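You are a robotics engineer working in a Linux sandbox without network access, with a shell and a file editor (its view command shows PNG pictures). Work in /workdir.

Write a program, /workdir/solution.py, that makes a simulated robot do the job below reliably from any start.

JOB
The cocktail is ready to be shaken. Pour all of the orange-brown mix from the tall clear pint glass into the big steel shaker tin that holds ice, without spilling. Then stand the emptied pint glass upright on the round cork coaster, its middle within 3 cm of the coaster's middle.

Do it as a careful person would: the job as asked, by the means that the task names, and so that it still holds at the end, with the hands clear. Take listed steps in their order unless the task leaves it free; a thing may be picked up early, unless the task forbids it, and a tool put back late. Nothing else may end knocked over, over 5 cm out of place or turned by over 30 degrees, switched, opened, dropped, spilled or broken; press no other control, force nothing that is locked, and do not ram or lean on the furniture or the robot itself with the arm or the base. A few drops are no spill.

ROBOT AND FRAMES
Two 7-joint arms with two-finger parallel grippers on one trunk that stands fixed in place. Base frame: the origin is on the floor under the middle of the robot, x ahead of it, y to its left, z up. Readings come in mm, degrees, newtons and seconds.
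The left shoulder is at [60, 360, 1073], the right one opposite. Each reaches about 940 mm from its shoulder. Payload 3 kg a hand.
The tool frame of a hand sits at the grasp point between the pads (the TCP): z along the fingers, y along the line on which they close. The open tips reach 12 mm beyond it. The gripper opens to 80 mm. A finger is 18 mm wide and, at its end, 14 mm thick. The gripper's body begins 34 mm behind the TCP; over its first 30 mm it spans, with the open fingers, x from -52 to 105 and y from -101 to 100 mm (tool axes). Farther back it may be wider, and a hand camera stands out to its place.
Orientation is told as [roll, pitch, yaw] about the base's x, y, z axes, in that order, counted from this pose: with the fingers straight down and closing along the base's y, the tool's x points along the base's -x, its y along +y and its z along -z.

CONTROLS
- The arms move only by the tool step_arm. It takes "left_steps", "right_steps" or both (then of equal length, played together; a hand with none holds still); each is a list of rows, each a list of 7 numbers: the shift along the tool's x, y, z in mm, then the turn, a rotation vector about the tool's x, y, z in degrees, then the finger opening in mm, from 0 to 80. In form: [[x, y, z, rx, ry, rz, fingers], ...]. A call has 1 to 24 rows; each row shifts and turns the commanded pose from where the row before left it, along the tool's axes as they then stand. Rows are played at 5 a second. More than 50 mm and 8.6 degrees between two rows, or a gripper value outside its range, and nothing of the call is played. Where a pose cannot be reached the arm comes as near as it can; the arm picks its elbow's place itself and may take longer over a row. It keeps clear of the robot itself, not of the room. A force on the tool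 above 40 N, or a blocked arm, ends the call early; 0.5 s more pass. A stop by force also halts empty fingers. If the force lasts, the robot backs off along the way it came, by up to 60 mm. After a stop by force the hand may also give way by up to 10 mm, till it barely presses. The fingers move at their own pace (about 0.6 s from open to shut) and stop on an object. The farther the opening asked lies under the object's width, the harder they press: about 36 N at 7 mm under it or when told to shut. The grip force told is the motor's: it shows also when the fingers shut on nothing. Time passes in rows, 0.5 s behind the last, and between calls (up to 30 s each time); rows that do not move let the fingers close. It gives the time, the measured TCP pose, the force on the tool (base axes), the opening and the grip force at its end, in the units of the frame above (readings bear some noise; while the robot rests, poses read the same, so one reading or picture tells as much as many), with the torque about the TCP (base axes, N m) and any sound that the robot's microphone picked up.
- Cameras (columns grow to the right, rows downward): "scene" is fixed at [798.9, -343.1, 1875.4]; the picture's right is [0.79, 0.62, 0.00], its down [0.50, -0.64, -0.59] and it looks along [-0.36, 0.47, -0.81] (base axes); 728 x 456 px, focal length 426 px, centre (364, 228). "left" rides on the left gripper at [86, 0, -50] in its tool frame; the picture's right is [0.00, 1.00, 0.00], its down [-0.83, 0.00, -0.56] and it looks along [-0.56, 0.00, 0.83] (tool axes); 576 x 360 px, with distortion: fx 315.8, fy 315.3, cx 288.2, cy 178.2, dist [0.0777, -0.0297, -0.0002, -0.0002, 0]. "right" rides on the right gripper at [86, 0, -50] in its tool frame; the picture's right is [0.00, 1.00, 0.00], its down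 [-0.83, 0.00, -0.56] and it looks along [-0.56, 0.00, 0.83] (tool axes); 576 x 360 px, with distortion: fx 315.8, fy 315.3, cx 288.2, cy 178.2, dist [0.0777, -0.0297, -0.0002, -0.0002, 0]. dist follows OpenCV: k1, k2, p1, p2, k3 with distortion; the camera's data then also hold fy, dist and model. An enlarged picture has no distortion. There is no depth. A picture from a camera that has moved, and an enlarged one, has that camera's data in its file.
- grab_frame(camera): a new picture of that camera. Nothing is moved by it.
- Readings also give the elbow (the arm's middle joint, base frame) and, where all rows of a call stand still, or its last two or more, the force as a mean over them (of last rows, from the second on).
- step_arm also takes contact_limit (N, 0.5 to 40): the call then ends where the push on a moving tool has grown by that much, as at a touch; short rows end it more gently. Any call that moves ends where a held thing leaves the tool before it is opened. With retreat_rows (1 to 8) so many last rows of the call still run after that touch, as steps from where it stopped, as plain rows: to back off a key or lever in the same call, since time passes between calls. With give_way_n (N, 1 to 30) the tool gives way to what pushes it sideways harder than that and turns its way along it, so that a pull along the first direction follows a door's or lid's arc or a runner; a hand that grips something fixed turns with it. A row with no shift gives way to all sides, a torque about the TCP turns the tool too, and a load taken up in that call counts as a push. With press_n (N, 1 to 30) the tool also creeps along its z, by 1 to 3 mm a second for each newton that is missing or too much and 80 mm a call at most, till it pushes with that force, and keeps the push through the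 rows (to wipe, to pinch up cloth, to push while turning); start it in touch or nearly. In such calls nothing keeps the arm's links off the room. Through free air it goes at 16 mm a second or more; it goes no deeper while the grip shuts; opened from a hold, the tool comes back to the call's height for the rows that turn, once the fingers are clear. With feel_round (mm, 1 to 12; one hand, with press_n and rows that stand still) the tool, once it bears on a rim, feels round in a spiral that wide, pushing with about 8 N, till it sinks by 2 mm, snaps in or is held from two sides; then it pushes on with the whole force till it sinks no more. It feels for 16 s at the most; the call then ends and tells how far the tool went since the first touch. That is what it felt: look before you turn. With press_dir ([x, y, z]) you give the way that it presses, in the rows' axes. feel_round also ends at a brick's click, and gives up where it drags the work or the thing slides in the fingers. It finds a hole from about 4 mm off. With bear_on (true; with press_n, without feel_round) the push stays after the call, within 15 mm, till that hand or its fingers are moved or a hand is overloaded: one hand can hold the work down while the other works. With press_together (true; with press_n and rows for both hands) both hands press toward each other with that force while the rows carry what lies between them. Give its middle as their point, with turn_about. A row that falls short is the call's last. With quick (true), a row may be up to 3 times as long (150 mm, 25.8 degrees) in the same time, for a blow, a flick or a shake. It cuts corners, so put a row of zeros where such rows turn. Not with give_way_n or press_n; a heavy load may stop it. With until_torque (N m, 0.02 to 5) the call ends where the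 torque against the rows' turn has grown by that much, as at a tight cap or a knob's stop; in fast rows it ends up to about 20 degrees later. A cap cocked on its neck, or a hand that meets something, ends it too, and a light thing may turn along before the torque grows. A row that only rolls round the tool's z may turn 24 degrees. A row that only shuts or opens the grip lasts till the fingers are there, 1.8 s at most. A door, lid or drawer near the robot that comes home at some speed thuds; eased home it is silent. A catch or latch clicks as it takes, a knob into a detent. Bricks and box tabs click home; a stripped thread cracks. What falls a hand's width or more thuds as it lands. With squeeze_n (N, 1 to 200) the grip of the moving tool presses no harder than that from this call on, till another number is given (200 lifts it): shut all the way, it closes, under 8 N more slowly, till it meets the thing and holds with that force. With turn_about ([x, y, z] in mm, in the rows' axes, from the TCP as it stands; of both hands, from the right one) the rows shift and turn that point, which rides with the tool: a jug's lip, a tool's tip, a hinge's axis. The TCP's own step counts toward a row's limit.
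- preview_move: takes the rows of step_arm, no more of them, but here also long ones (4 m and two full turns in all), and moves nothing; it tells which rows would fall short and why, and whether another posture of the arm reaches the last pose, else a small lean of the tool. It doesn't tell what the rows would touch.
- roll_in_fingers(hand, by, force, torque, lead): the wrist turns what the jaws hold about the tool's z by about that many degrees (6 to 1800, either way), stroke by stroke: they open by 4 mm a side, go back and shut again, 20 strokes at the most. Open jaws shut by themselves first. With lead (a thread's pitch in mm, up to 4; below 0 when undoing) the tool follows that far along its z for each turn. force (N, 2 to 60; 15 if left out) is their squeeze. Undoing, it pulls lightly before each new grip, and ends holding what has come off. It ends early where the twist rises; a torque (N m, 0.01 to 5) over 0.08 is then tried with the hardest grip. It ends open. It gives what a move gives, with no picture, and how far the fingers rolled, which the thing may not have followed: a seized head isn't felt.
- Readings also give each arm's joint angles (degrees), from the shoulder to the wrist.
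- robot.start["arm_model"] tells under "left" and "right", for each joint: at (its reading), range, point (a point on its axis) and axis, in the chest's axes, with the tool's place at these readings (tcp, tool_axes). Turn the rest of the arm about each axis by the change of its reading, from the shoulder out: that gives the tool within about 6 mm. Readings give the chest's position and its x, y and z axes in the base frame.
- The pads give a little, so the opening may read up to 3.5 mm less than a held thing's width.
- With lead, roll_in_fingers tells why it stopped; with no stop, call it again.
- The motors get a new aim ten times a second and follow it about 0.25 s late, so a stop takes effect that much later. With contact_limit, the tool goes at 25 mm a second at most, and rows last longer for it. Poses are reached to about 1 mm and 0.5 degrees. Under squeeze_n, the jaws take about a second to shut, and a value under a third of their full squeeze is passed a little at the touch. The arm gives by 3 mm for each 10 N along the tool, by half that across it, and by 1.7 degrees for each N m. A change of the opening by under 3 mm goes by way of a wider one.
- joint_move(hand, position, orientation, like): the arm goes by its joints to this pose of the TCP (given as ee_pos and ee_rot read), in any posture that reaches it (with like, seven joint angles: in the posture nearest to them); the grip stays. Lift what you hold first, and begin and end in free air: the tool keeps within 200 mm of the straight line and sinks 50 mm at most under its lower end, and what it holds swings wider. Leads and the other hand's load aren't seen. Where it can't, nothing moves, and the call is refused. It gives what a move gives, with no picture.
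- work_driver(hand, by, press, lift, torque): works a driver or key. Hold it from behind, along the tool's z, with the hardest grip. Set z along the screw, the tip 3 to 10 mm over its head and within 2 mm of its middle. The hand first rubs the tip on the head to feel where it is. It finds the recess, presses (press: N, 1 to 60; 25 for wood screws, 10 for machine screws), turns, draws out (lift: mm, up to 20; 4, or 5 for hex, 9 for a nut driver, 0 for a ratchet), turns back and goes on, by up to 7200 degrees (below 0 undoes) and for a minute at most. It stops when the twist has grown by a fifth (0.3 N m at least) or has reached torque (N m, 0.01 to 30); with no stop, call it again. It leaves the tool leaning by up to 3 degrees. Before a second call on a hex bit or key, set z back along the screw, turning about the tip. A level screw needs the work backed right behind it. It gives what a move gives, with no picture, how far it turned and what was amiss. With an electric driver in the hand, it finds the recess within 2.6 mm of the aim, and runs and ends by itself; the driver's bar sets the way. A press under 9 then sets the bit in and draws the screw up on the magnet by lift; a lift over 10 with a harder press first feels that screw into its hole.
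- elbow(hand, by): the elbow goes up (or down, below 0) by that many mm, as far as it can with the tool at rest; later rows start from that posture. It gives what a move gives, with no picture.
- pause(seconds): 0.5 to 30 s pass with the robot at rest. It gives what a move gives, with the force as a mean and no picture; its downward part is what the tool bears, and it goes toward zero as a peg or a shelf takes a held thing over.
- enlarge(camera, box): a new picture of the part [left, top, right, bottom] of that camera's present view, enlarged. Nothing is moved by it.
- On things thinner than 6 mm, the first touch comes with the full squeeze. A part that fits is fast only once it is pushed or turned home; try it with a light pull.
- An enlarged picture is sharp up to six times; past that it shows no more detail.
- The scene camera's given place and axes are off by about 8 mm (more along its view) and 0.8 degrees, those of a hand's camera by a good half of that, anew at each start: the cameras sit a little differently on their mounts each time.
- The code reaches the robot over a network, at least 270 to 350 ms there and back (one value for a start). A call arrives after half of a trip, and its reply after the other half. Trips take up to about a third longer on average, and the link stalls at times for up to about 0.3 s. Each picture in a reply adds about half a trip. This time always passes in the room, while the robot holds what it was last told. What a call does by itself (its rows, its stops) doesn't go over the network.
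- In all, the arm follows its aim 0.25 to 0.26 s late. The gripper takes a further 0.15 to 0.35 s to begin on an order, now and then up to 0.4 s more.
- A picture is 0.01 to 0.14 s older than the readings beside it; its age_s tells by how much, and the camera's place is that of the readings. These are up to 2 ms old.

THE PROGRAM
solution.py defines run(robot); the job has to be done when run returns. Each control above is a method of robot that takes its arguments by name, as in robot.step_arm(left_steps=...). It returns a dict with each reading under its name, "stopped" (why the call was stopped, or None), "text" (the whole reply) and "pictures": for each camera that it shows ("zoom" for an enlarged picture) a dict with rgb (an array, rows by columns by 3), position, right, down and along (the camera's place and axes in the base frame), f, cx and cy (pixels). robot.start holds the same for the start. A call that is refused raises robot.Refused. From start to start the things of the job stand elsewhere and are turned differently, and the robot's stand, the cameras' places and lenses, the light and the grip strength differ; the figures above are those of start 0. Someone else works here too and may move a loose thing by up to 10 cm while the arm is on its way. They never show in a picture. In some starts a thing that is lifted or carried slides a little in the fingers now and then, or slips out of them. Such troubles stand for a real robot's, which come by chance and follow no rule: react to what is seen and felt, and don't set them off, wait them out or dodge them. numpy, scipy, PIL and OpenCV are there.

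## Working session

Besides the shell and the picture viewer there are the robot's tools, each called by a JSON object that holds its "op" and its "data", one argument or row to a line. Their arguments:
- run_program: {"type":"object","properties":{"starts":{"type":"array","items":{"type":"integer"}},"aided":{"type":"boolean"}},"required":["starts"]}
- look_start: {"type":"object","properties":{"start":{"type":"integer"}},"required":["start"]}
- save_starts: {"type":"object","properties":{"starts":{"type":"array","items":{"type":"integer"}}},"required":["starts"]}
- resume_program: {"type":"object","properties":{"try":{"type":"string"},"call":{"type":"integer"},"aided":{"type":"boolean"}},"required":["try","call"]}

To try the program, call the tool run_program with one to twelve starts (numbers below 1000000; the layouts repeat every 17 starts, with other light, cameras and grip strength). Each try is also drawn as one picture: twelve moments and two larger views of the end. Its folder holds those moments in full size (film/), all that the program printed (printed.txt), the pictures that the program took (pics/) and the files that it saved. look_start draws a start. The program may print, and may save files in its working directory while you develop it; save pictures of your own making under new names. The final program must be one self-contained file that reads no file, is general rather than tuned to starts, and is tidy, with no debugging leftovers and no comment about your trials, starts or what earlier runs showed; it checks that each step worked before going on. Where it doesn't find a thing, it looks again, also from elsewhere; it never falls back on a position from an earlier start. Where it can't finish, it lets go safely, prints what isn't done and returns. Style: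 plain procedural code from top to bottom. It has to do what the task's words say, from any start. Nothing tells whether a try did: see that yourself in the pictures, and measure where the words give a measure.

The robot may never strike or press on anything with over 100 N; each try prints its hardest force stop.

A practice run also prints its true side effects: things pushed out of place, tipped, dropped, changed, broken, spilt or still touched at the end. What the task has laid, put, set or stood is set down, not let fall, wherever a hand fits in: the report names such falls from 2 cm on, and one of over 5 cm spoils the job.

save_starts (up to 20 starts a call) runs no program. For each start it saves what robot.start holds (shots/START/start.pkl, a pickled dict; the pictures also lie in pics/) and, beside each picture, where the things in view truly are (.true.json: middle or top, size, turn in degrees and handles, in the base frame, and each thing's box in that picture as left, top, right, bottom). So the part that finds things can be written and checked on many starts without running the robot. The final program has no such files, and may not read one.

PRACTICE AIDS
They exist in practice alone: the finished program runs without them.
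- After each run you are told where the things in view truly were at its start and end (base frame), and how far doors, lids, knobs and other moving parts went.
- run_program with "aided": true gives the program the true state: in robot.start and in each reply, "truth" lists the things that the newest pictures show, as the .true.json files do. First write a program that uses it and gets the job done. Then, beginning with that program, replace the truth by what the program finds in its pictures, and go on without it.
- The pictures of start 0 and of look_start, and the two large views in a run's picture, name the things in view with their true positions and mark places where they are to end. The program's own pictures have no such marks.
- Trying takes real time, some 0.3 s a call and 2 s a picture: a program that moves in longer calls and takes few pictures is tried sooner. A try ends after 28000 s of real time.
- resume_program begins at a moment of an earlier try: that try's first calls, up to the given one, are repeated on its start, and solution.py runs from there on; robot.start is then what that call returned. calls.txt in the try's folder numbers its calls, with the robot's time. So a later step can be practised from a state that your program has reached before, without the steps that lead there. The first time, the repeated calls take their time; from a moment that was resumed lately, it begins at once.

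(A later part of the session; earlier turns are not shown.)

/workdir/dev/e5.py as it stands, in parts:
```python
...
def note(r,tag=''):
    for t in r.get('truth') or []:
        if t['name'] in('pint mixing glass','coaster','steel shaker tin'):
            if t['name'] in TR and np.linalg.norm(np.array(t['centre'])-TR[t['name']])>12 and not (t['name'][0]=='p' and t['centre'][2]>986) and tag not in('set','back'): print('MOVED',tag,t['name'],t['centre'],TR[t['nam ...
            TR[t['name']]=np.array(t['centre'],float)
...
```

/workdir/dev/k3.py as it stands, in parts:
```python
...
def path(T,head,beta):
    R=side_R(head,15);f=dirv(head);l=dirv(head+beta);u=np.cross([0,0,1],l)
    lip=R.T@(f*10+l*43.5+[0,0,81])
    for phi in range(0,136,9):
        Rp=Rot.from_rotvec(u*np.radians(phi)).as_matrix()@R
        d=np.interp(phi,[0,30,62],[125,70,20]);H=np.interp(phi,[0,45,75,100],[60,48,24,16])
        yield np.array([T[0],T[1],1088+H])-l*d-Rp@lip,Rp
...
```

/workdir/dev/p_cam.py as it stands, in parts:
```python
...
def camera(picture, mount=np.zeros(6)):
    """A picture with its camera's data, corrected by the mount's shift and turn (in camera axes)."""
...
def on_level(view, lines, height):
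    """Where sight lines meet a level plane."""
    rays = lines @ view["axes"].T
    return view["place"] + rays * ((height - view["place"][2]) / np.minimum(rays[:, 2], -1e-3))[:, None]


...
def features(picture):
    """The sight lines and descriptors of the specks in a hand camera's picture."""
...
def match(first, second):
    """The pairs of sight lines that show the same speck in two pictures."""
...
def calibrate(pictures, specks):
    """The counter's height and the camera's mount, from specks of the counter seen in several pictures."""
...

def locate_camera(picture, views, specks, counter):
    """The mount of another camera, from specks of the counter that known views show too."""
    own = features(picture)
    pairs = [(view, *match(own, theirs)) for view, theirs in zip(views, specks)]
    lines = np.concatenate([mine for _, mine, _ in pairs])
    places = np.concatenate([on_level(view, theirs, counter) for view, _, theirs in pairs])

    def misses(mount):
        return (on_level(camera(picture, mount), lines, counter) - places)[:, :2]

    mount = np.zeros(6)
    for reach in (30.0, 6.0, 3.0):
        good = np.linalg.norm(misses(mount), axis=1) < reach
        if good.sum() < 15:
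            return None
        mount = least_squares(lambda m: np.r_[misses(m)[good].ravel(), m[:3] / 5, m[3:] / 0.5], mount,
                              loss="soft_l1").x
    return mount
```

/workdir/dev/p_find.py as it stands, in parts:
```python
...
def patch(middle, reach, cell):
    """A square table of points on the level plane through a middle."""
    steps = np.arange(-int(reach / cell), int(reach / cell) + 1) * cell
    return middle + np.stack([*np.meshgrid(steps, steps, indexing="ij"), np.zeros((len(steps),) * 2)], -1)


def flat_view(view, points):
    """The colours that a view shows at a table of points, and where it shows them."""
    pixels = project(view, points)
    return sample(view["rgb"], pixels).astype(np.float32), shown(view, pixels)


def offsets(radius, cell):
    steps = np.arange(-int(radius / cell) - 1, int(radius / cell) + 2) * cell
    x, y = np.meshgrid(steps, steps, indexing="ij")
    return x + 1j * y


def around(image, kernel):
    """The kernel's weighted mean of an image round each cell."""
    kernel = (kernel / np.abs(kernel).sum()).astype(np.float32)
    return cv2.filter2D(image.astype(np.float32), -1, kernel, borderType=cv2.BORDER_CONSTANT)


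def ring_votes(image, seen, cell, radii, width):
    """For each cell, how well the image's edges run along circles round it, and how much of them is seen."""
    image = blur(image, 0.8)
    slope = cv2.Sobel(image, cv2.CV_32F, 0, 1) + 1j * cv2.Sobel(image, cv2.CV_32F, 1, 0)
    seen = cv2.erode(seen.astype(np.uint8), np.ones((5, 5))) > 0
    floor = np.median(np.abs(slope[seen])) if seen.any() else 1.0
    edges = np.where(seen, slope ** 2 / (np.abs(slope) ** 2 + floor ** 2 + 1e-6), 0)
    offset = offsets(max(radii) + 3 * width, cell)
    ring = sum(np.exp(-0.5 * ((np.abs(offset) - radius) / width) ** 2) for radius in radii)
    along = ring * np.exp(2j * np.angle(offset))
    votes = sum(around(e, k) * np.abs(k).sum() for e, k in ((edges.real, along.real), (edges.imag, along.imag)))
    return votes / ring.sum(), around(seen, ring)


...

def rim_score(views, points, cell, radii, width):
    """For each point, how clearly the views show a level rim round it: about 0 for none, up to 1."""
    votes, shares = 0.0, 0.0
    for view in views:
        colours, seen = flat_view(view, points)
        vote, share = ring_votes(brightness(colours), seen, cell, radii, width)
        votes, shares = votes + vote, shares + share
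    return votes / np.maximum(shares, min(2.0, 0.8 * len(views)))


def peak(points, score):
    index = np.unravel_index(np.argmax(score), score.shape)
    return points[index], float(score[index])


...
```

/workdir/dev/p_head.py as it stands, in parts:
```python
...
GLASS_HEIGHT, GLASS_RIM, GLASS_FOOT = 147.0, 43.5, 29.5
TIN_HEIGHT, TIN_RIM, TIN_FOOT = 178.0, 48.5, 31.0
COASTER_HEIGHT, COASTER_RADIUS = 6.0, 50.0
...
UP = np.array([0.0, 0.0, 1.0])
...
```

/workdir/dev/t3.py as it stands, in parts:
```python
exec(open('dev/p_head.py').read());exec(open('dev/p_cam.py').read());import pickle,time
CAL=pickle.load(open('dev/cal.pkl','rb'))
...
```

```bash
cd /workdir; cat runs/014_start4/printed.txt | cut -c1-1200; cat runs/014_start4/calls.txt
```

```text
285 7 {'stopped': None, 'text': 'right hand would fall short: row 4, 5, 6, 7 (row 4: the arm would meet the other arm; short by 9.0 mm and 1.0 degrees; another posture of the arm reaches the last pose)', 'right hand would fall short': 'row 4, 5, 6, 7 (row 4: the arm would meet the other arm; short by 9.0 mm and 1.0 degrees; another posture of the arm reaches the last pose)'} 0.6
310 6 {'stopped': None, 'text': 'every row is in reach', 'every row is in reach': ''} 0.3
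100 16 {'stopped': None, 'text': 'every row is in reach', 'every row is in reach': ''} 0.3
10 18 {'stopped': None, 'text': 'every row is in reach', 'every row is in reach': ''} 0.4
[24.9, -384.5, 1395.8] [58.6, -21.3, 12.3, 132.3, -56.3, 58.9, -84.4] 16.2
[24.1, -385.1, 1396.3] [58.6, -21.3, 12.3, 132.3, -56.3, 58.9, -84.4] [322.5, 71.3, 1207.0] 17.4 None .0, 0.0, -0.02]
right_finger_gap: 80.1
right_gripper_force: 0.1
right_joint angles: [58.6, -21.3, 12.3, 132.3, -56.3, 58.9, -84.4]
right_elbow: [24.1, -385.1, 1396.3]
right hand ou
[24.1, -385.1, 1396.3] [58.6, -21.3, 12.3, 132.3, -56.3, 58.9, -84.4] [322.5, 71.3, 1207.0] 18.5 None 03, 0.02, 0.01]
right_finger_gap: 80.1
right_gripper_force: 0.2
right_joint angles: [58.6, -21.3, 12.3, 132.3, -56.3, 58.9, -84.4]
right_elbow: [24.1, -385.1, 1396.3]
right hand ou
[-158.5, -274.2, 1297.1] [-3.0, -51.7, 60.4, 136.7, -1.1, 38.2, -121.8] [322.7, 71.4, 1207.2] 21.1 None rce: [-0.3, 0.5, -0.7]
right_torque: [0.02, 0.02, -0.03]
right_finger_gap: 80.1
right_gripper_force: 0.1
right_joint angles: [-3.0, -51.7, 60.4, 136.7, -1.1, 38.2, -121.8]
right_el
[5.9, -381.2, 1394.2] [48.9, -22.5, 20.5, 132.7, -53.1, 56.2, -86.3] [322.2, 71.3, 1207.6] 23.5 None 01, 0.01]
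right_finger_gap: 80.1
right_gripper_force: 0.1
right_joint angles: [48.9, -22.5, 20.5, 132.7, -53.1, 56.2, -86.3]
right_elbow: [5.9, -381.2, 1394.2]
right hand out of re
1 4.7 s step_arm
2 8.6 s step_arm
3 12.5 s step_arm
4 12.8 s preview_move
5 13.2 s preview_move
6 13.5 s preview_move
7 13.9 s preview_move
8 16.2 s step_arm
9 17.4 s elbow
10 18.5 s elbow
11 21.1 s elbow
12 23.5 s elbow
```

```bash
cd /workdir; python3 - <<'E'
s=open('dev/p_cam.py').read()
a=s.index('def locate_camera')
s=s[:a]+'''def locate_camera(pictures, views, specks, counter):
    """The mount of another camera, from specks of the counter that known views show too."""
    pairs = [(picture, view, *match(own, theirs)) for picture, own in zip(pictures, map(features, pictures))
             for view, theirs in zip(views, specks)]
    places = np.concatenate([on_level(view, theirs, counter) for _, view, _, theirs in pairs])

    def misses(mount):
        return (np.concatenate([on_level(camera(p, mount), mine, counter) for p, _, mine, _ in pairs]) - places)[:, :2]

    mount = np.zeros(6)
    for reach in (30.0, 6.0, 3.0):
        good = np.linalg.norm(misses(mount), axis=1) < reach
        if good.sum() < 15:
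            break
        mount = least_squares(lambda m: np.r_[misses(m)[good].ravel(), m[:3] / 5, m[3:] / 0.5], mount,
                              loss="soft_l1").x
    return mount


'''
open('dev/p_cam.py','w').write(s)
E
cat > dev/lib.py <<'E'
import pickle,glob,time,os,sys
for f in ('head','arm','move','cam','find'): exec(open(f'/workdir/dev/p_{f}.py').read())
np.set_printoptions(linewidth=220,suppress=True,precision=1)
def load(r): return pickle.load(open(f'/workdir/runs/{r}/log.pkl','rb'))
def runs(*pats): return sorted(os.path.basename(p) for q in pats for p in glob.glob(f'/workdir/runs/{q}*'))
def tagged(D,tag,cam=None): return [l for l in D['log'] if l['tag'].split()[0].rstrip('0123456789')==tag and (cam is None or l['cam']==cam)]
def survey(D): return [D['start']['pictures']['right']]+[l['pic'] for l in tagged(D,'survey')],[D['start']['pictures']['left'],tagged(D,'park')[0]['pic']]
CAL=pickle.load(open('/workdir/dev/cal2.pkl','rb')) if os.path.exists('/workdir/dev/cal2.pkl') else {}
def views_of(r,D):
    z,m,ml=CAL[r];P,L=survey(D);return z,[camera(p,m) for p in P],[camera(p,ml) for p in L]
E
cat > dev/t7.py <<'E'
exec(open('dev/lib.py').read())
for r in runs(*sys.argv[1:]):
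    D=load(r);P,L=survey(D);t=time.time();F=[features(p) for p in P];z,m=calibrate(P,F);V=[camera(p,m) for p in P];t1=time.time()-t
    ml=locate_camera(L,V,F,z);CAL[r]=(z,m,ml)
    n=[]
    for p in L:
        f=features(p);v=camera(p,ml);n.append(sum((np.linalg.norm(on_level(v,a,z)-on_level(w,b,z),axis=1)<3).sum() for w,g in zip(V,F) for a,b in [match(f,g)]))
    T=D['log'][0]['truth'];o=[]
    for name,h,rad in (('steel shaker tin',178,48),('pint mixing glass',146,42),('coaster',6,50)):
        G=patch(np.r_[T[name][:2],z+h],130,1.);p,s=peak(G,rim_score([camera(L[1],ml)],G,1.,[rad],1.5));o+=[(p-T[name])[:2],round(s,2)]
    print(r,round(z,1),m,ml,n,'%.1f %.1f'%(t1,time.time()-t),*o)
pickle.dump(CAL,open('dev/cal2.pkl','wb'))
E
python3 dev/t7.py 011 012 013
```

```text
011_start11 909.7 [ 1.1  0.7  9.   0.2 -0.4  0.5] [ -1.6  -0.3 -12.9   0.1  -0.4   0.4] [np.int64(543), np.int64(316)] 7.0 12.1 [0. 1.] 0.55 [2. 2.] 0.34 [0. 1.] 0.88
011_start12 910.0 [-0.2  2.5 -0.1  0.3  0.2 -0.2] [-5.   3.4 -0.9 -0.1  0.2  0.4] [np.int64(862), np.int64(431)] 6.3 11.3 [1. 1.] 0.5 [ -50. -102.] 0.63 [2. 0.] 0.9
011_start13 910.9 [ 0.8  0.2  0.  -0.   0.2 -0.1] [ 1.3 -0.5 -3.9  0.6 -0.3 -0.6] [np.int64(868), np.int64(472)] 5.5 10.9 [0. 0.] 0.43 [0. 0.] 0.48 [2. 1.] 0.9
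011_start15 910.3 [ 2.2 -7.7 -1.5 -0.   0.2 -0.4] [ 2.7  3.  -6.1  0.1  0.2  0.2] [np.int64(759), np.int64(528)] 6.5 11.2 [0. 1.] 0.41 [-67.  98.] 0.26 [0. 2.] 0.89
011_start16 910.2 [-0.6  6.4 -2.3  0.2  0.   0.1] [ 2.8 -3.1  3.  -0.  -0.2  0.1] [np.int64(767), np.int64(304)] 5.9 10.2 [-2.  0.] 0.53 [  52. -130.] 0.29 [-1.  1.] 0.87
011_start4 910.4 [ 0.1 -1.   1.2  0.1 -0.2 -0.3] [ 0.9 -1.1 -0.4  0.2 -0.2 -0.4] [np.int64(259), np.int64(298)] 6.0 10.8 [-2.  1.] 0.37 [1. 1.] 0.4 [0. 2.] 0.84
011_start5 910.3 [-0.7  3.5 -0.8 -0.1 -0.   0.1] [ 1.1  2.7  3.9 -0.2 -0.1 -0.1] [np.int64(1026), np.int64(492)] 5.7 9.9 [-3.  2.] 0.38 [-2.  1.] 0.49 [0. 3.] 0.71
011_start6 910.2 [-1.4 -2.6  2.2  0.3 -0.1 -0.2] [-0.3 -0.5  3.1  0.3 -0.2 -0.2] [np.int64(581), np.int64(282)] 5.3 8.9 [-2.  0.] 0.47 [0. 0.] 0.42 [-1.  2.] 0.92
011_start8 909.9 [ 4.7 -0.3 -8.2 -0.2  0.1  0.1] [-0.4 -0.2  3.8  0.1  0.5 -0.2] [np.int64(411), np.int64(282)] 6.0 10.1 [0. 1.] 0.6 [ 55. -11.] 0.79 [0. 2.] 0.85
011_start9 910.7 [ 4.6  4.6 -0.7  0.2 -0.1  0.3] [ 6.8  4.4  8.   0.1 -0.6  0. ] [np.int64(650), np.int64(330)] 5.2 9.8 [-3.  0.] 0.42 [0. 3.] 0.36 [-1.  1.] 0.91
012_start6 910.2 [-1.3 -2.8  2.3  0.3 -0.1 -0.2] [-0.2  0.7  3.4  0.4 -0.2 -0.2] [np.int64(572), np.int64(321)] 5.5 10.3 [-2.  0.] 0.47 [0. 0.] 0.39 [0. 2.] 0.91
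013_start11 910.2 [ 1.1  0.8  8.7  0.1 -0.4  0.5] [ -1.3  -0.  -13.    0.2  -0.4   0.3] [np.int64(531), np.int64(328)] 6.6 11.4 [-1.  2.] 0.55 [3. 2.] 0.35 [0. 2.] 0.87
013_start12 910.0 [-0.2  2.5 -0.1  0.3  0.2 -0.2] [-4.9  3.4 -0.9 -0.1  0.2  0.4] [np.int64(835), np.int64(434)] 6.4 11.2 [1. 1.] 0.49 [ -50. -101.] 0.65 [2. 1.] 0.9
013_start16 910.1 [-0.7  6.6 -2.4  0.2  0.   0. ] [ 2.5 -3.9  2.9 -0.1 -0.1  0.1] [np.int64(798), np.int64(291)] 5.0 9.8 [-1.  0.] 0.55 [0. 2.] 0.29 [-1.  1.] 0.88
013_start27 910.0 [-5.4  0.1  5.9 -0.3 -0.4 -0. ] [-3.   1.7  3.3  0.5 -0.1 -0.6] [np.int64(806), np.int64(356)] 6.1 10.8 [0. 0.] 0.43 [-51. -27.] 0.48 [1. 1.] 0.77
013_start3 910.2 [ 0.7 -3.4  2.   0.3  0.5  0.2] [ 1.  -2.3 -5.6  0.2 -0.1 -0.6] [np.int64(1050), np.int64(373)] 5.5 10.0 [0. 2.] 0.39 [2. 3.] 0.39 [1. 2.] 0.85
013_start4 910.3 [ 0.1 -0.8  0.9  0.1 -0.3 -0.3] [ 1.2 -1.5 -0.6  0.1 -0.3 -0.4] [np.int64(273), np.int64(323)] 6.0 10.4 [-2.  1.] 0.39 [1. 2.] 0.42 [0. 2.] 0.83
013_start41 909.9 [-2.   0.7  5.7  0.2  0.4  0.2] [ 0.5 -0.  -1.7 -0.  -0.1  0.2] [np.int64(1088), np.int64(371)] 5.8 10.1 [-2. -1.] 0.57 [-3.  0.] 0.35 [-1.  1.] 0.94
013_start52 909.3 [ 0.3  4.9 -1.9  0.1 -0.2  0. ] [ 3.1 -1.9 -6.9 -0.1 -0.4  0.2] [np.int64(722), np.int64(437)] 5.7 10.0 [-3.  0.] 0.48 [98. 15.] 0.73 [-1.  2.] 0.93
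013_start8 910.6 [ 4.9 -0.2 -8.4 -0.2  0.1  0.1] [-0.1 -0.4  3.9  0.1  0.4 -0.2] [np.int64(416), np.int64(269)] 5.5 10.2 [0. 1.] 0.59 [ 56. -11.] 0.78 [0. 2.] 0.87
```

```bash
cd /workdir; cat >> dev/p_find.py <<'E'
def colour_share(views, points, cell, colour, radius):
    """For each point, how much of a level disc round it has a colour, and the ring outside it has not."""
    reach = np.abs(offsets(1.6 * radius, cell))
    disc, ring = 1.0 * (reach < radius), 1.0 * ((reach > 1.25 * radius) & (reach < 1.6 * radius))
    shares, weights = 0.0, 0.0
    for view in views:
        colours, seen = flat_view(view, points)
        coloured = colour(colours) & seen
        shares, weights = shares + around(coloured, disc) - around(coloured, ring), weights + around(seen, disc)
    return shares / np.maximum(weights, min(2.0, 0.8 * len(views)))


def find(name, views, foot, reach):
    """Where the foot of a thing of the job stands near a guess, or None if the views do not show it."""
    cell = 2.0
    points = patch(foot, reach + 85, cell)
    if name == "tin":
        score = rim_score(views, points + UP * TIN_HEIGHT, cell, TIN_RIM - 0.5)
    elif name == "coaster":
        top = points + UP * COASTER_HEIGHT
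        score = np.minimum(rim_score(views, top, cell, COASTER_RADIUS),
                           colour_share(views, top, cell, cork_colour, COASTER_RADIUS))
    else:
        score = np.minimum(2 * rim_score(views, points + UP * (GLASS_HEIGHT - 1), cell, GLASS_RIM - 1.5),
                           colour_share(views, points + UP * MIX_HEIGHT, cell, mix_colour, MIX_RADIUS))
    score[np.abs(points - foot).max(-1) > reach] = 0
    return points, score
E
python3 - <<'E'
s=open('/workdir/dev/p_find.py').read()
s=s.replace("def ring_votes(image, seen, cell, radii, width):","def ring_votes(image, seen, cell, radius):").replace("offsets(max(radii) + 3 * width, cell)","offsets(radius + 4.5, cell)").replace("ring = sum(np.exp(-0.5 * ((np.abs(offset) - radius) / width) ** 2) for radius in radii)","ring = np.exp(-0.5 * ((np.abs(offset) - radius) / 1.5) ** 2)")
s=s.replace("def rim_score(views, points, cell, radii, width):","def rim_score(views, points, cell, radius):").replace("seen, cell, radii, width)","seen, cell, radius)")
open('/workdir/dev/p_find.py','w').write(s)
s=open('/workdir/dev/p_head.py').read()
s=s.replace("TIN_HEIGHT, TIN_RIM","MIX_HEIGHT, MIX_RADIUS = 48.0, 31.0\nTIN_HEIGHT, TIN_RIM")
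open('/workdir/dev/p_head.py','w').write(s)
E
cat > dev/t8.py <<'E'
exec(open('dev/lib.py').read())
N={'tin':'steel shaker tin','glass':'pint mixing glass','coaster':'coaster'}
def rep(name,V,foot,reach,tr):
    P,S=find(name,V,foot,reach);d=np.linalg.norm((P-tr)[...,:2],axis=-1);p,s=peak(P,np.where(d<20,S,-1))
    return '%s %.0f %.2f/%.2f'%(name[0],np.linalg.norm((p-tr)[:2]),s,S[d>=20].max())
for r in runs(*sys.argv[1:]):
    D=load(r);z,VR,VL=views_of(r,D);T=D['log'][0]['truth'];o=[]
    for n in N: o.append(rep(n,VR+VL,np.array([600,0,z]),400,T[N[n]]))
    o.append('| L')
    for n in N: o.append(rep(n,VL[1:],np.r_[T[N[n]][:2],z],130,T[N[n]]))
    for tag in('high','hover','low'):
        for l in tagged(D,tag)[:1]: o+=['|',tag,rep('glass',[camera(l['pic'],CAL[r][1])],np.r_[T[N['glass']][:2],z],130,T[N['glass']])]
    print(r[4:],*o)
E
time python3 dev/t8.py 011 012 013
```

```text
start11 t 1 0.71/0.29 g 1 0.80/0.18 c 0 0.86/0.13 | L t 0 0.63/0.41 g 4 0.75/0.36 c 2 0.93/0.15 | high g 2 0.87/0.35 | hover g 2 0.71/0.27 | low g 19 0.00/0.04
start12 t 1 0.69/0.22 g 3 0.64/0.17 c 0 0.85/0.28 | L t 0 0.53/0.34 g 4 0.60/0.24 c 2 0.94/0.24 | high g 2 0.85/0.28 | hover g 0 0.88/0.34 | low g 20 0.03/0.08
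start13 t 1 0.61/0.24 g 1 0.81/0.20 c 1 0.87/0.26 | L t 0 0.46/0.20 g 2 0.78/0.26 c 2 0.94/0.19 | high g 2 0.87/0.34 | hover g 0 0.81/0.34 | low g 10 0.00/0.11
start15 t 1 0.59/0.29 g 2 0.84/0.14 c 1 0.86/0.25 | L t 0 0.44/0.31 g 2 0.44/0.26 c 2 0.94/0.18 | high g 3 0.82/0.22 | hover g 2 0.76/0.24 | low g 4 0.25/0.12
start16 t 1 0.73/0.18 g 2 0.76/0.15 c 1 0.86/0.25 | L t 2 0.65/0.36 g 2 0.45/0.25 c 0 0.93/0.21 | high g 2 0.83/0.35 | hover g 2 0.87/0.34 | low g 18 0.05/0.08
start4 t 1 0.65/0.18 g 1 0.81/0.21 c 2 0.86/0.29 | L t 3 0.43/0.29 g 2 0.71/0.34 c 2 0.92/0.14 | high g 2 0.91/0.28 | hover g 0 0.78/0.29 | low g 18 0.13/0.12
start5 t 1 0.57/0.18 g 3 0.66/0.36 c 1 0.82/0.27 | L t 3 0.39/0.26 g 3 0.94/0.45 c 2 0.77/0.51 | high g 3 0.84/0.26 | hover g 2 0.86/0.32 | low g 13 0.00/0.05
start6 t 1 0.70/0.24 g 2 0.86/0.21 c 1 0.85/0.17 | L t 2 0.54/0.34 g 0 0.74/0.29 c 2 0.95/0.21 | high g 2 0.85/0.33 | hover g 3 0.74/0.31 | low g 18 0.12/0.11
start8 t 1 0.72/0.22 g 3 0.73/0.15 c 1 0.79/0.29 | L t 0 0.61/0.35 g 4 0.52/0.29 c 2 0.88/0.22 | high g 3 0.83/0.36 | hover g 2 0.81/0.38 | low g 18 0.17/0.20
start9 t 1 0.67/0.23 g 1 0.77/0.20 c 1 0.91/0.20 | L t 2 0.47/0.34 g 4 0.67/0.36 c 0 0.94/0.18 | high g 2 0.78/0.26 | hover g 2 0.72/0.33 | low g 18 0.00/0.08
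start6 t 1 0.69/0.24 g 2 0.85/0.23 c 1 0.85/0.16 | L t 2 0.54/0.33 g 0 0.70/0.28 c 2 0.94/0.20 | high g 3 0.86/0.30 | hover g 2 0.78/0.32 | low g 4 0.56/0.29
start11 t 1 0.71/0.29 g 1 0.81/0.17 c 0 0.86/0.13 | L t 2 0.62/0.41 g 6 0.73/0.34 c 2 0.93/0.16 | high g 2 0.86/0.22 | hover g 0 0.84/0.38 | low g 7 0.18/0.11
start12 t 1 0.68/0.22 g 3 0.64/0.18 c 0 0.85/0.28 | L t 0 0.52/0.35 g 3 0.60/0.25 c 2 0.94/0.23 | high g 2 0.86/0.28 | hover g 0 0.87/0.34 | low g 2 0.40/0.33
start16 t 1 0.74/0.18 g 1 0.77/0.16 c 1 0.86/0.26 | L t 2 0.66/0.36 g 2 0.54/0.23 c 0 0.93/0.22 | high g 2 0.83/0.30 | hover g 0 0.85/0.35 | low g 12 0.34/0.25
start27 t 1 0.62/0.19 g 2 0.72/0.18 c 0 0.87/0.29 | L t 0 0.47/0.31 g 3 0.69/0.22 c 3 0.84/0.14 | high g 0 0.85/0.44 | hover g 2 0.83/0.38 | low g 2 0.29/0.36
start3 t 1 0.66/0.25 g 2 0.59/0.15 c 1 0.83/0.27 | L t 2 0.46/0.30 g 4 0.71/0.25 c 3 0.91/0.17 | high g 4 0.88/0.35 | hover g 2 0.79/0.28 | low g 12 0.48/0.40
start4 t 1 0.66/0.18 g 1 0.79/0.22 c 2 0.86/0.28 | L t 3 0.44/0.30 g 4 0.67/0.31 c 2 0.91/0.15 | high g 0 0.78/0.25
start41 t 1 0.76/0.21 g 2 0.83/0.24 c 1 0.83/0.24 | L t 2 0.60/0.39 g 4 0.67/0.41 c 0 0.95/0.21 | high g 2 0.84/0.29 | hover g 0 0.75/0.27 | low g 3 0.33/0.16
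start52 t 1 0.67/0.22 g 2 0.86/0.14 c 1 0.84/0.25 | L t 4 0.51/0.35 g 4 0.68/0.30 c 3 0.95/0.21 | high g 4 0.82/0.22 | hover g 2 0.80/0.33 | low g 2 0.38/0.26
start8 t 1 0.73/0.21 g 2 0.70/0.15 c 1 0.79/0.30 | L t 0 0.61/0.36 g 4 0.42/0.30 c 2 0.89/0.21 | high g 2 0.86/0.32 | hover g 3 0.79/0.30 | low g 2 0.67/0.31
real	2m30.290s
user	2m15.954s
sys	0m10.654s
```

```bash
cd /workdir; ls; ls dev; cat dev/p_head.py dev/p_arm.py dev/p_move.py
```

```text
dev
pics
runs
shots
solution.py
start0
base.py
cal.pkl
cal2.pkl
e1.py
e2.py
e3.py
e4.py
e5.py
e6.py
inhand.py
k1.py
k2.py
k3.py
kin.py
lay.pkl
lib.py
m0.png
m1.png
m2.png
meas.py
mont.py
p_arm.py
p_cam.py
p_find.py
p_head.py
p_move.py
show.py
summ.py
t1.py
t2.py
t3.py
t4.py
t5.py
t6.py
t7.py
t8.py
v.png
v1.png
"""Pour the mix from the pint glass into the shaker tin, then stand the glass on the coaster.

Lengths are in mm, angles in degrees, places in the robot's base frame.
"""
import cv2
import numpy as np
from scipy import ndimage
from scipy.optimize import least_squares, minimize
from scipy.spatial.transform import Rotation

# The things of the job.
GLASS_HEIGHT, GLASS_RIM, GLASS_FOOT = 147.0, 43.5, 29.5
MIX_HEIGHT, MIX_RADIUS = 48.0, 31.0
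TIN_HEIGHT, TIN_RIM, TIN_FOOT = 178.0, 48.5, 31.0
COASTER_HEIGHT, COASTER_RADIUS = 6.0, 50.0

# The rim is wider than the gripper opens, so the glass is held low, from the side, camera on top.
GRIP_HEIGHT = 82.0      # of the TCP over the glass's foot
GRIP_AHEAD = 6.5        # of the glass's axis before the TCP
GRIP_PITCH = 4.0        # of the fingers under the level
OPEN, SHUT = 80.0, 0.0
HUB = np.array([360.0, 160.0])      # from the shoulder: where the hand has room to swing right round

UP = np.array([0.0, 0.0, 1.0])
FINGERS_DOWN = np.diag([-1.0, 1.0, -1.0])


# ---------------------------------------------------------------- geometry

def unit(v):
    return np.asarray(v, float) / np.linalg.norm(v)


def level(heading):
    """The level unit vector of a heading."""
    return np.array([np.cos(np.radians(heading)), np.sin(np.radians(heading)), 0.0])


def turn(axis, angle):
    """The rotation by an angle about a unit axis."""
    return cv2.Rodrigues(np.asarray(axis, float) * np.radians(angle))[0]


def rotvec(rot):
    return Rotation.from_matrix(rot).as_rotvec()


def facing(heading, pitch=GRIP_PITCH):
    """Tool axes with the fingers along a heading, pitched down, and the camera on top."""
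    c, s = np.cos(np.radians(pitch)), np.sin(np.radians(pitch))
    z, x = level(heading) * c - UP * s, level(heading) * s + UP * c
    return np.stack([x, np.cross(z, x), z], 1)


def grip_pose(foot, heading, back=0.0, up=0.0, pitch=GRIP_PITCH):
    """The tool's pose on a glass whose foot is at the given place, or drawn back and up from there."""
    return foot - level(heading) * (GRIP_AHEAD + back) + UP * (GRIP_HEIGHT + up), facing(heading, pitch)


def tool_pose(reply, hand="right"):
    rot = Rotation.from_euler("xyz", reply[hand + "_ee_rot"], degrees=True).as_matrix()
    return np.array(reply[hand + "_ee_pos"], float), rot @ FINGERS_DOWN


def glass_radius(height):
    return GLASS_FOOT + (GLASS_RIM - GLASS_FOOT) * height / GLASS_HEIGHT


# ---------------------------------------------------------------- the arms' model

def arm_model(start, hand):
    """An arm's joints, and balls (link, middle, radius) that cover its forearm and hand."""
    model = start["arm_model"][hand]
    chest = np.array(start["chest position"])
    points = np.array(model["point"]) + chest
    axes = np.array([unit(a) for a in model["axis"]])
    tcp = np.array(model["tcp"]) + chest
    tool = Rotation.from_matrix(np.array(model["tool_axes"]).T).as_matrix()
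    wrist, along, across, fingers = points[5], axes[4], axes[5], tool[:, 2]
    knuckle = points[6] - fingers * ((points[6] - wrist) @ fingers)
    balls = [(3, points[3], 65), (4, wrist - along * 290, 62), (4, wrist - along * 220, 60),
             (4, wrist - along * 170 + across * 45, 50), (4, wrist - along * 100 + across * 85, 32),
             (4, wrist + across * 55, 55), (4, wrist + across * 80, 52), (5, wrist, 55),
             (5, knuckle - fingers * 10, 52), (5, knuckle + fingers * 25, 50)]
    gripper = [((0, 0, -135), 48), ((-45, -45, -130), 28), ((-41, 0, -55), 18), ((-41, 0, -72), 18),
               ((88, 0, -65), 21), ((0, 88, -112), 16)]
    gripper += [((0, y, z), 19) for y in range(-84, 85, 21) for z in (-51, -70, -88)]
    gripper += [((0, side * y, z), r) for side in (-1, 1) for y, z, r in ((46, 2, 11), (53, -20, 14))]
    balls += [(6, tcp + tool @ np.array(middle, float), r) for middle, r in gripper]
    return {"at": np.array(model["at"]), "range": np.array(model["range"]), "points": points, "axes": axes,
            "tcp": tcp, "tool": tool, "link": np.array([b[0] for b in balls]),
            "middle": np.array([b[1] for b in balls]), "radius": np.array([b[2] for b in balls], float)}


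def link_moves(arm, joints):
    """Each link's rotation and shift from where it is in the model."""
    rot, shift, rots, shifts = np.eye(3), np.zeros(3), [], []
    for point, axis, angle in zip(arm["points"], arm["axes"], joints - arm["at"]):
        step = turn(axis, angle)
        rot, shift = rot @ step, rot @ (point - step @ point) + shift
        rots.append(rot)
        shifts.append(shift)
    return np.array(rots), np.array(shifts)


def solve_arm(arm, pose, joints):
    """The joint angles near the given ones that reach a pose, or None."""
    joints = np.array(joints, float)
    low, high = arm["range"][:, 0] + 3, arm["range"][:, 1] - 3
    for _ in range(40):
        rots, shifts = link_moves(arm, joints)
        tcp, tool = rots[6] @ arm["tcp"] + shifts[6], rots[6] @ arm["tool"]
        error = np.r_[(pose[0] - tcp) / 300, rotvec(pose[1] @ tool.T)]
        if np.linalg.norm(error) < 2e-3:
            return joints
        axes = np.einsum("ijk,ik->ij", rots, arm["axes"])
        points = np.einsum("ijk,ik->ij", rots, arm["points"]) + shifts
        jacobian = np.r_[np.cross(axes, tcp - points).T / 300, axes.T]
        for _ in range(3):
            step = np.degrees(jacobian.T @ np.linalg.solve(jacobian @ jacobian.T + 1e-3 * np.eye(6), error))
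            at_end = ((joints <= low) & (step < 0)) | ((joints >= high) & (step > 0))
            if not at_end.any():
                break
            jacobian[:, at_end] = 0
        joints = np.clip(joints + step * min(1.0, 25 / (np.abs(step).max() + 1e-9)), low, high)
    return None


def arm_balls(arm, joints):
    rots, shifts = link_moves(arm, np.asarray(joints, float))
    middles = np.einsum("ijk,ik->ij", rots[arm["link"]], arm["middle"]) + shifts[arm["link"]]
    return np.c_[middles, arm["radius"]]


def joint_margin(arm, joints):
    return np.minimum(joints - arm["range"][:, 0], arm["range"][:, 1] - joints).min()


def bearing(arm, place):
    """The heading from the shoulder to a place."""
    return np.degrees(np.arctan2(*(place - arm["points"][0])[1::-1]))


def posture(arm, pose, heading):
    """Joint angles for a pose with the elbow high and the wrist above the tool, or None.

    The wrist cannot point the fingers straight away from the shoulder in this posture, so headings
    are counted from the bearing leftward, once round: from about 20 to about 340 degrees.
    """
    toward = bearing(arm, pose[0])
    swing = (heading - toward) % 360
    wrist = [np.interp(swing, [20, 90, 180, 270, 340], row)
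             for row in ([140, 70, 0, -70, -140], [40, 95, 140, 95, 40], [25, 45, 0, -45, -25])]
    return solve_arm(arm, pose, [toward + np.interp(swing, [20, 340], [-5, 15]), 15, -15, 120, *wrist])


# ---------------------------------------------------------------- moving

def rows_along(pose, path, grip, step=45.0):
    """The rows that take the tool from a pose through a list of poses."""
    (place, rot), rows = pose, []
    for next_place, next_rot in path:
        spin = np.degrees(rotvec(rot.T @ next_rot))
        count = max(1, int(np.ceil(max(np.linalg.norm(next_place - place) / step, np.linalg.norm(spin) / 8.5))))
        for _ in range(count):
            rows.append([float(v) for v in (*(rot.T @ (next_place - place) / count), *(spin / count), grip)])
            rot = rot @ Rotation.from_rotvec(spin / count, degrees=True).as_matrix()
        place = next_place
    return rows


def follow(robot, job, path, grip, step=45.0, hand="right", **options):
    """Move along a list of poses; tell whether the tool got to the last one."""
    rows = rows_along(job[hand], path, grip, step) + [[0, 0, 0, 0, 0, 0, grip]]
    for part in np.array_split(rows, -(-len(rows) // 24)):
        job["now"] = robot.step_arm(**{hand + "_steps": part.tolist()}, **options)
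        if job["now"]["stopped"]:
            break
    arrived = not job["now"]["stopped"] and is_at(job, path[-1], hand)
    job[hand] = path[-1] if arrived else tool_pose(job["now"], hand)
    return arrived


def is_at(job, pose, hand="right"):
    place, rot = tool_pose(job["now"], hand)
    return np.linalg.norm(place - pose[0]) < 12 and np.degrees(np.linalg.norm(rotvec(rot.T @ pose[1]))) < 3.5


def way_to(arm, pose, goal):
    """Poses from one upright pose of the hand to another that never point the fingers straight outward.

    The hand can swing through pointing at the shoulder only close to the robot, so it does that at a hub.
    """
    def stage(place, rot):
        heading = np.degrees(np.arctan2(rot[1, 1], rot[0, 1])) + 90
        pitch = np.degrees(np.arctan2(-rot[2, 2], rot[2, 0]))
        return np.r_[place, (heading - bearing(arm, place)) % 360, pitch]

    stages = [stage(*pose), stage(*goal)]
    if (stages[0][3] < 180) != (stages[1][3] < 180):
        hub = arm["points"][0][:2] + HUB
        stages[1:1] = [np.r_[hub, z, np.clip(swing, 70, 290), pitch] for _, _, z, swing, pitch in stages]
    path = []
    for a, b in zip(stages, stages[1:]):
        count = int(max(np.linalg.norm((b - a)[:3]) / 40, np.abs(b - a)[3:].max() / 7.5)) + 1
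        path += [(s[:3], facing(bearing(arm, s[:3]) + s[3], s[4])) for s in np.linspace(a, b, count + 1)[1:]]
    return path


def set_fingers(robot, job, grip):
    job["now"] = robot.step_arm(right_steps=[[0, 0, 0, 0, 0, 0, grip]] * 3)
```

```bash
cd /workdir; cat dev/p_cam.py dev/p_find.py
```

```text
# ---------------------------------------------------------------- cameras

def camera(picture, mount=np.zeros(6)):
    """A picture with its camera's data, corrected by the mount's shift and turn (in camera axes)."""
    axes = np.stack([picture["right"], picture["down"], picture["along"]], 1)
    return {"rgb": picture["rgb"], "place": picture["position"] + axes @ mount[:3],
            "axes": axes @ cv2.Rodrigues(np.radians(mount[3:]))[0],
            "lens": np.array([[picture["f"], 0, picture["cx"]], [0, picture.get("fy", picture["f"]), picture["cy"]],
                              [0, 0, 1.0]]),
            "dist": np.array(picture.get("dist", np.zeros(5)), float)}


def project(view, points):
    """The pixels of points; those behind the camera or far aside land outside the picture."""
    local = (np.asarray(points, float) - view["place"]) @ view["axes"]
    depth = np.maximum(local[..., 2], 1e-6)
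    x, y = local[..., 0] / depth, local[..., 1] / depth
    rr = np.minimum(x * x + y * y, 1.5)
    k1, k2, p1, p2, k3 = view["dist"]
    scale = 1 + rr * (k1 + rr * (k2 + rr * k3))
    x, y = np.clip(x, -3, 3), np.clip(y, -3, 3)
    x, y = x * scale + 2 * p1 * x * y + p2 * (rr + 2 * x * x), y * scale + p1 * (rr + 2 * y * y) + 2 * p2 * x * y
    lens = view["lens"]
    return np.stack([lens[0, 0] * x + lens[0, 2] - 0.5, lens[1, 1] * y + lens[1, 2] - 0.5], -1)


def sight_lines(view, pixels):
    """The directions in which pixels look, in camera axes."""
    flat = cv2.undistortPoints(np.asarray(pixels, float).reshape(-1, 1, 2) + 0.5, view["lens"], view["dist"])
    return np.c_[flat.reshape(-1, 2), np.ones(len(flat))]


def on_level(view, lines, height):
    """Where sight lines meet a level plane."""
    rays = lines @ view["axes"].T
    return view["place"] + rays * ((height - view["place"][2]) / np.minimum(rays[:, 2], -1e-3))[:, None]


def sample(image, pixels):
    """An image's values at a table of pixels."""
    return cv2.remap(image, pixels[..., 0].astype(np.float32), pixels[..., 1].astype(np.float32), cv2.INTER_LINEAR)


def gray(rgb):
    return cv2.cvtColor(rgb, cv2.COLOR_RGB2GRAY)


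def shown(view, pixels):
    """Whether pixels lie in a hand camera's picture and clear of the two fingers in its lower corners."""
    rows, cols = view["rgb"].shape[:2]
    u, v = pixels[..., 0], pixels[..., 1]
    lens = view["lens"]
    fingers = ((v - lens[1, 2]) / lens[1, 1] > 0.27) & (np.abs(u - lens[0, 2]) / lens[0, 0] > 0.33)
    return (u > 1) & (u < cols - 2) & (v > 1) & (v < rows - 2) & ~fingers


def features(picture):
    """The sight lines and descriptors of the specks in a hand camera's picture."""
    view = camera(picture)
    points, descriptors = cv2.SIFT_create(2500, contrastThreshold=0.01).detectAndCompute(gray(picture["rgb"]), None)
    if descriptors is None:
        return np.zeros((0, 3)), np.zeros((0, 128), np.float32)
    pixels = np.array([p.pt for p in points]) - 0.25
    keep = shown(view, pixels)
    return sight_lines(view, pixels)[keep], descriptors[keep]


def match(first, second):
    """The pairs of sight lines that show the same speck in two pictures."""
    if min(len(first[0]), len(second[0])) < 2:
        return np.zeros((0, 3)), np.zeros((0, 3))
    pairs = [(a.queryIdx, a.trainIdx) for a, b in cv2.BFMatcher().knnMatch(first[1], second[1], k=2)
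             if a.distance < 0.75 * b.distance]
    pairs = np.array(pairs, int).reshape(-1, 2)
    return first[0][pairs[:, 0]], second[0][pairs[:, 1]]


def calibrate(pictures, specks):
    """The counter's height and the camera's mount, from specks of the counter seen in several pictures."""
    pairs = [(pictures[i], pictures[j], *match(specks[i], specks[j])) for j in range(len(pictures)) for i in range(j)]

    def misses(x):
        return np.concatenate([(on_level(camera(a, x[1:]), lines_a, x[0]) - on_level(camera(b, x[1:]), lines_b, x[0]))
                               [:, :2] for a, b, lines_a, lines_b in pairs])

    top = min(p["position"][2] for p in pictures)
    height = max(np.arange(top - 900, top - 200, 5.0),
                 key=lambda z: (np.linalg.norm(misses(np.r_[z, np.zeros(6)]), axis=1) < 10).sum())
    x = np.r_[height, np.zeros(6)]
    for reach in (25.0, 5.0, 2.5):
        good = np.linalg.norm(misses(x), axis=1) < reach
        if good.sum() < 100:
            return None
        x = least_squares(lambda x: np.r_[misses(x)[good].ravel(), x[1:4] / 6, x[4:] / 0.6], x, loss="soft_l1").x
    return x[0], x[1:]


def locate_camera(pictures, views, specks, counter):
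    """The mount of another camera, from specks of the counter that known views show too."""
    pairs = [(picture, view, *match(own, theirs)) for picture, own in zip(pictures, map(features, pictures))
             for view, theirs in zip(views, specks)]
    places = np.concatenate([on_level(view, theirs, counter) for _, view, _, theirs in pairs])

    def misses(mount):
        return (np.concatenate([on_level(camera(p, mount), mine, counter) for p, _, mine, _ in pairs]) - places)[:, :2]

    mount = np.zeros(6)
    for reach in (30.0, 6.0, 3.0):
        good = np.linalg.norm(misses(mount), axis=1) < reach
        if good.sum() < 15:
            break
        mount = least_squares(lambda m: np.r_[misses(m)[good].ravel(), m[:3] / 5, m[3:] / 0.5], mount,
                              loss="soft_l1").x
    return mount


# ---------------------------------------------------------------- finding the things

def blur(image, sigma):
    return cv2.GaussianBlur(image, (0, 0), sigma)


def patch(middle, reach, cell):
    """A square table of points on the level plane through a middle."""
    steps = np.arange(-int(reach / cell), int(reach / cell) + 1) * cell
    return middle + np.stack([*np.meshgrid(steps, steps, indexing="ij"), np.zeros((len(steps),) * 2)], -1)


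def flat_view(view, points):
    """The colours that a view shows at a table of points, and where it shows them."""
    pixels = project(view, points)
    return sample(view["rgb"], pixels).astype(np.float32), shown(view, pixels)


def offsets(radius, cell):
    steps = np.arange(-int(radius / cell) - 1, int(radius / cell) + 2) * cell
    x, y = np.meshgrid(steps, steps, indexing="ij")
    return x + 1j * y


def around(image, kernel):
    """The kernel's weighted mean of an image round each cell."""
    kernel = (kernel / np.abs(kernel).sum()).astype(np.float32)
    return cv2.filter2D(image.astype(np.float32), -1, kernel, borderType=cv2.BORDER_CONSTANT)


def ring_votes(image, seen, cell, radius):
    """For each cell, how well the image's edges run along circles round it, and how much of them is seen."""
    image = blur(image, 0.8)
    slope = cv2.Sobel(image, cv2.CV_32F, 0, 1) + 1j * cv2.Sobel(image, cv2.CV_32F, 1, 0)
    seen = cv2.erode(seen.astype(np.uint8), np.ones((5, 5))) > 0
    floor = np.median(np.abs(slope[seen])) if seen.any() else 1.0
    edges = np.where(seen, slope ** 2 / (np.abs(slope) ** 2 + floor ** 2 + 1e-6), 0)
    offset = offsets(radius + 4.5, cell)
    ring = np.exp(-0.5 * ((np.abs(offset) - radius) / 1.5) ** 2)
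    along = ring * np.exp(2j * np.angle(offset))
    votes = sum(around(e, k) * np.abs(k).sum() for e, k in ((edges.real, along.real), (edges.imag, along.imag)))
    return votes / ring.sum(), around(seen, ring)


def brightness(colours):
    return np.log(colours.mean(-1) + 15)


def rim_score(views, points, cell, radius):
    """For each point, how clearly the views show a level rim round it: about 0 for none, up to 1."""
    votes, shares = 0.0, 0.0
    for view in views:
        colours, seen = flat_view(view, points)
        vote, share = ring_votes(brightness(colours), seen, cell, radius)
        votes, shares = votes + vote, shares + share
    return votes / np.maximum(shares, min(2.0, 0.8 * len(views)))


def peak(points, score):
    index = np.unravel_index(np.argmax(score), score.shape)
    return points[index], float(score[index])


def mix_colour(colours):
    """Where colours are the strong orange of the mix."""
    r, g, b = np.moveaxis(np.asarray(colours, np.float32), -1, 0)
    return (r > 90) & (b < 0.52 * r) & (g > b + 0.15 * (r - b)) & (g < b + 0.64 * (r - b))


def cork_colour(colours):
    """Where colours are the light tan of cork."""
    r, g, b = np.moveaxis(np.asarray(colours, np.float32), -1, 0)
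    return (r > 150) & (b < 0.92 * r) & (b > 0.3 * r) & (g > b + 0.45 * (r - b))


def colour_share(views, points, cell, colour, radius):
    """For each point, how much of a level disc round it has a colour, and the ring outside it has not."""
    reach = np.abs(offsets(1.6 * radius, cell))
    disc, ring = 1.0 * (reach < radius), 1.0 * ((reach > 1.25 * radius) & (reach < 1.6 * radius))
    shares, weights = 0.0, 0.0
    for view in views:
        colours, seen = flat_view(view, points)
        coloured = colour(colours) & seen
        shares, weights = shares + around(coloured, disc) - around(coloured, ring), weights + around(seen, disc)
    return shares / np.maximum(weights, min(2.0, 0.8 * len(views)))


def find(name, views, foot, reach):
    """Where the foot of a thing of the job stands near a guess, or None if the views do not show it."""
    cell = 2.0
    points = patch(foot, reach + 85, cell)
    if name == "tin":
        score = rim_score(views, points + UP * TIN_HEIGHT, cell, TIN_RIM - 0.5)
    elif name == "coaster":
        top = points + UP * COASTER_HEIGHT
        score = np.minimum(rim_score(views, top, cell, COASTER_RADIUS),
                           colour_share(views, top, cell, cork_colour, COASTER_RADIUS))
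    else:
        score = np.minimum(2 * rim_score(views, points + UP * (GLASS_HEIGHT - 1), cell, GLASS_RIM - 1.5),
                           colour_share(views, points + UP * MIX_HEIGHT, cell, mix_colour, MIX_RADIUS))
    score[np.abs(points - foot).max(-1) > reach] = 0
    return points, score
```

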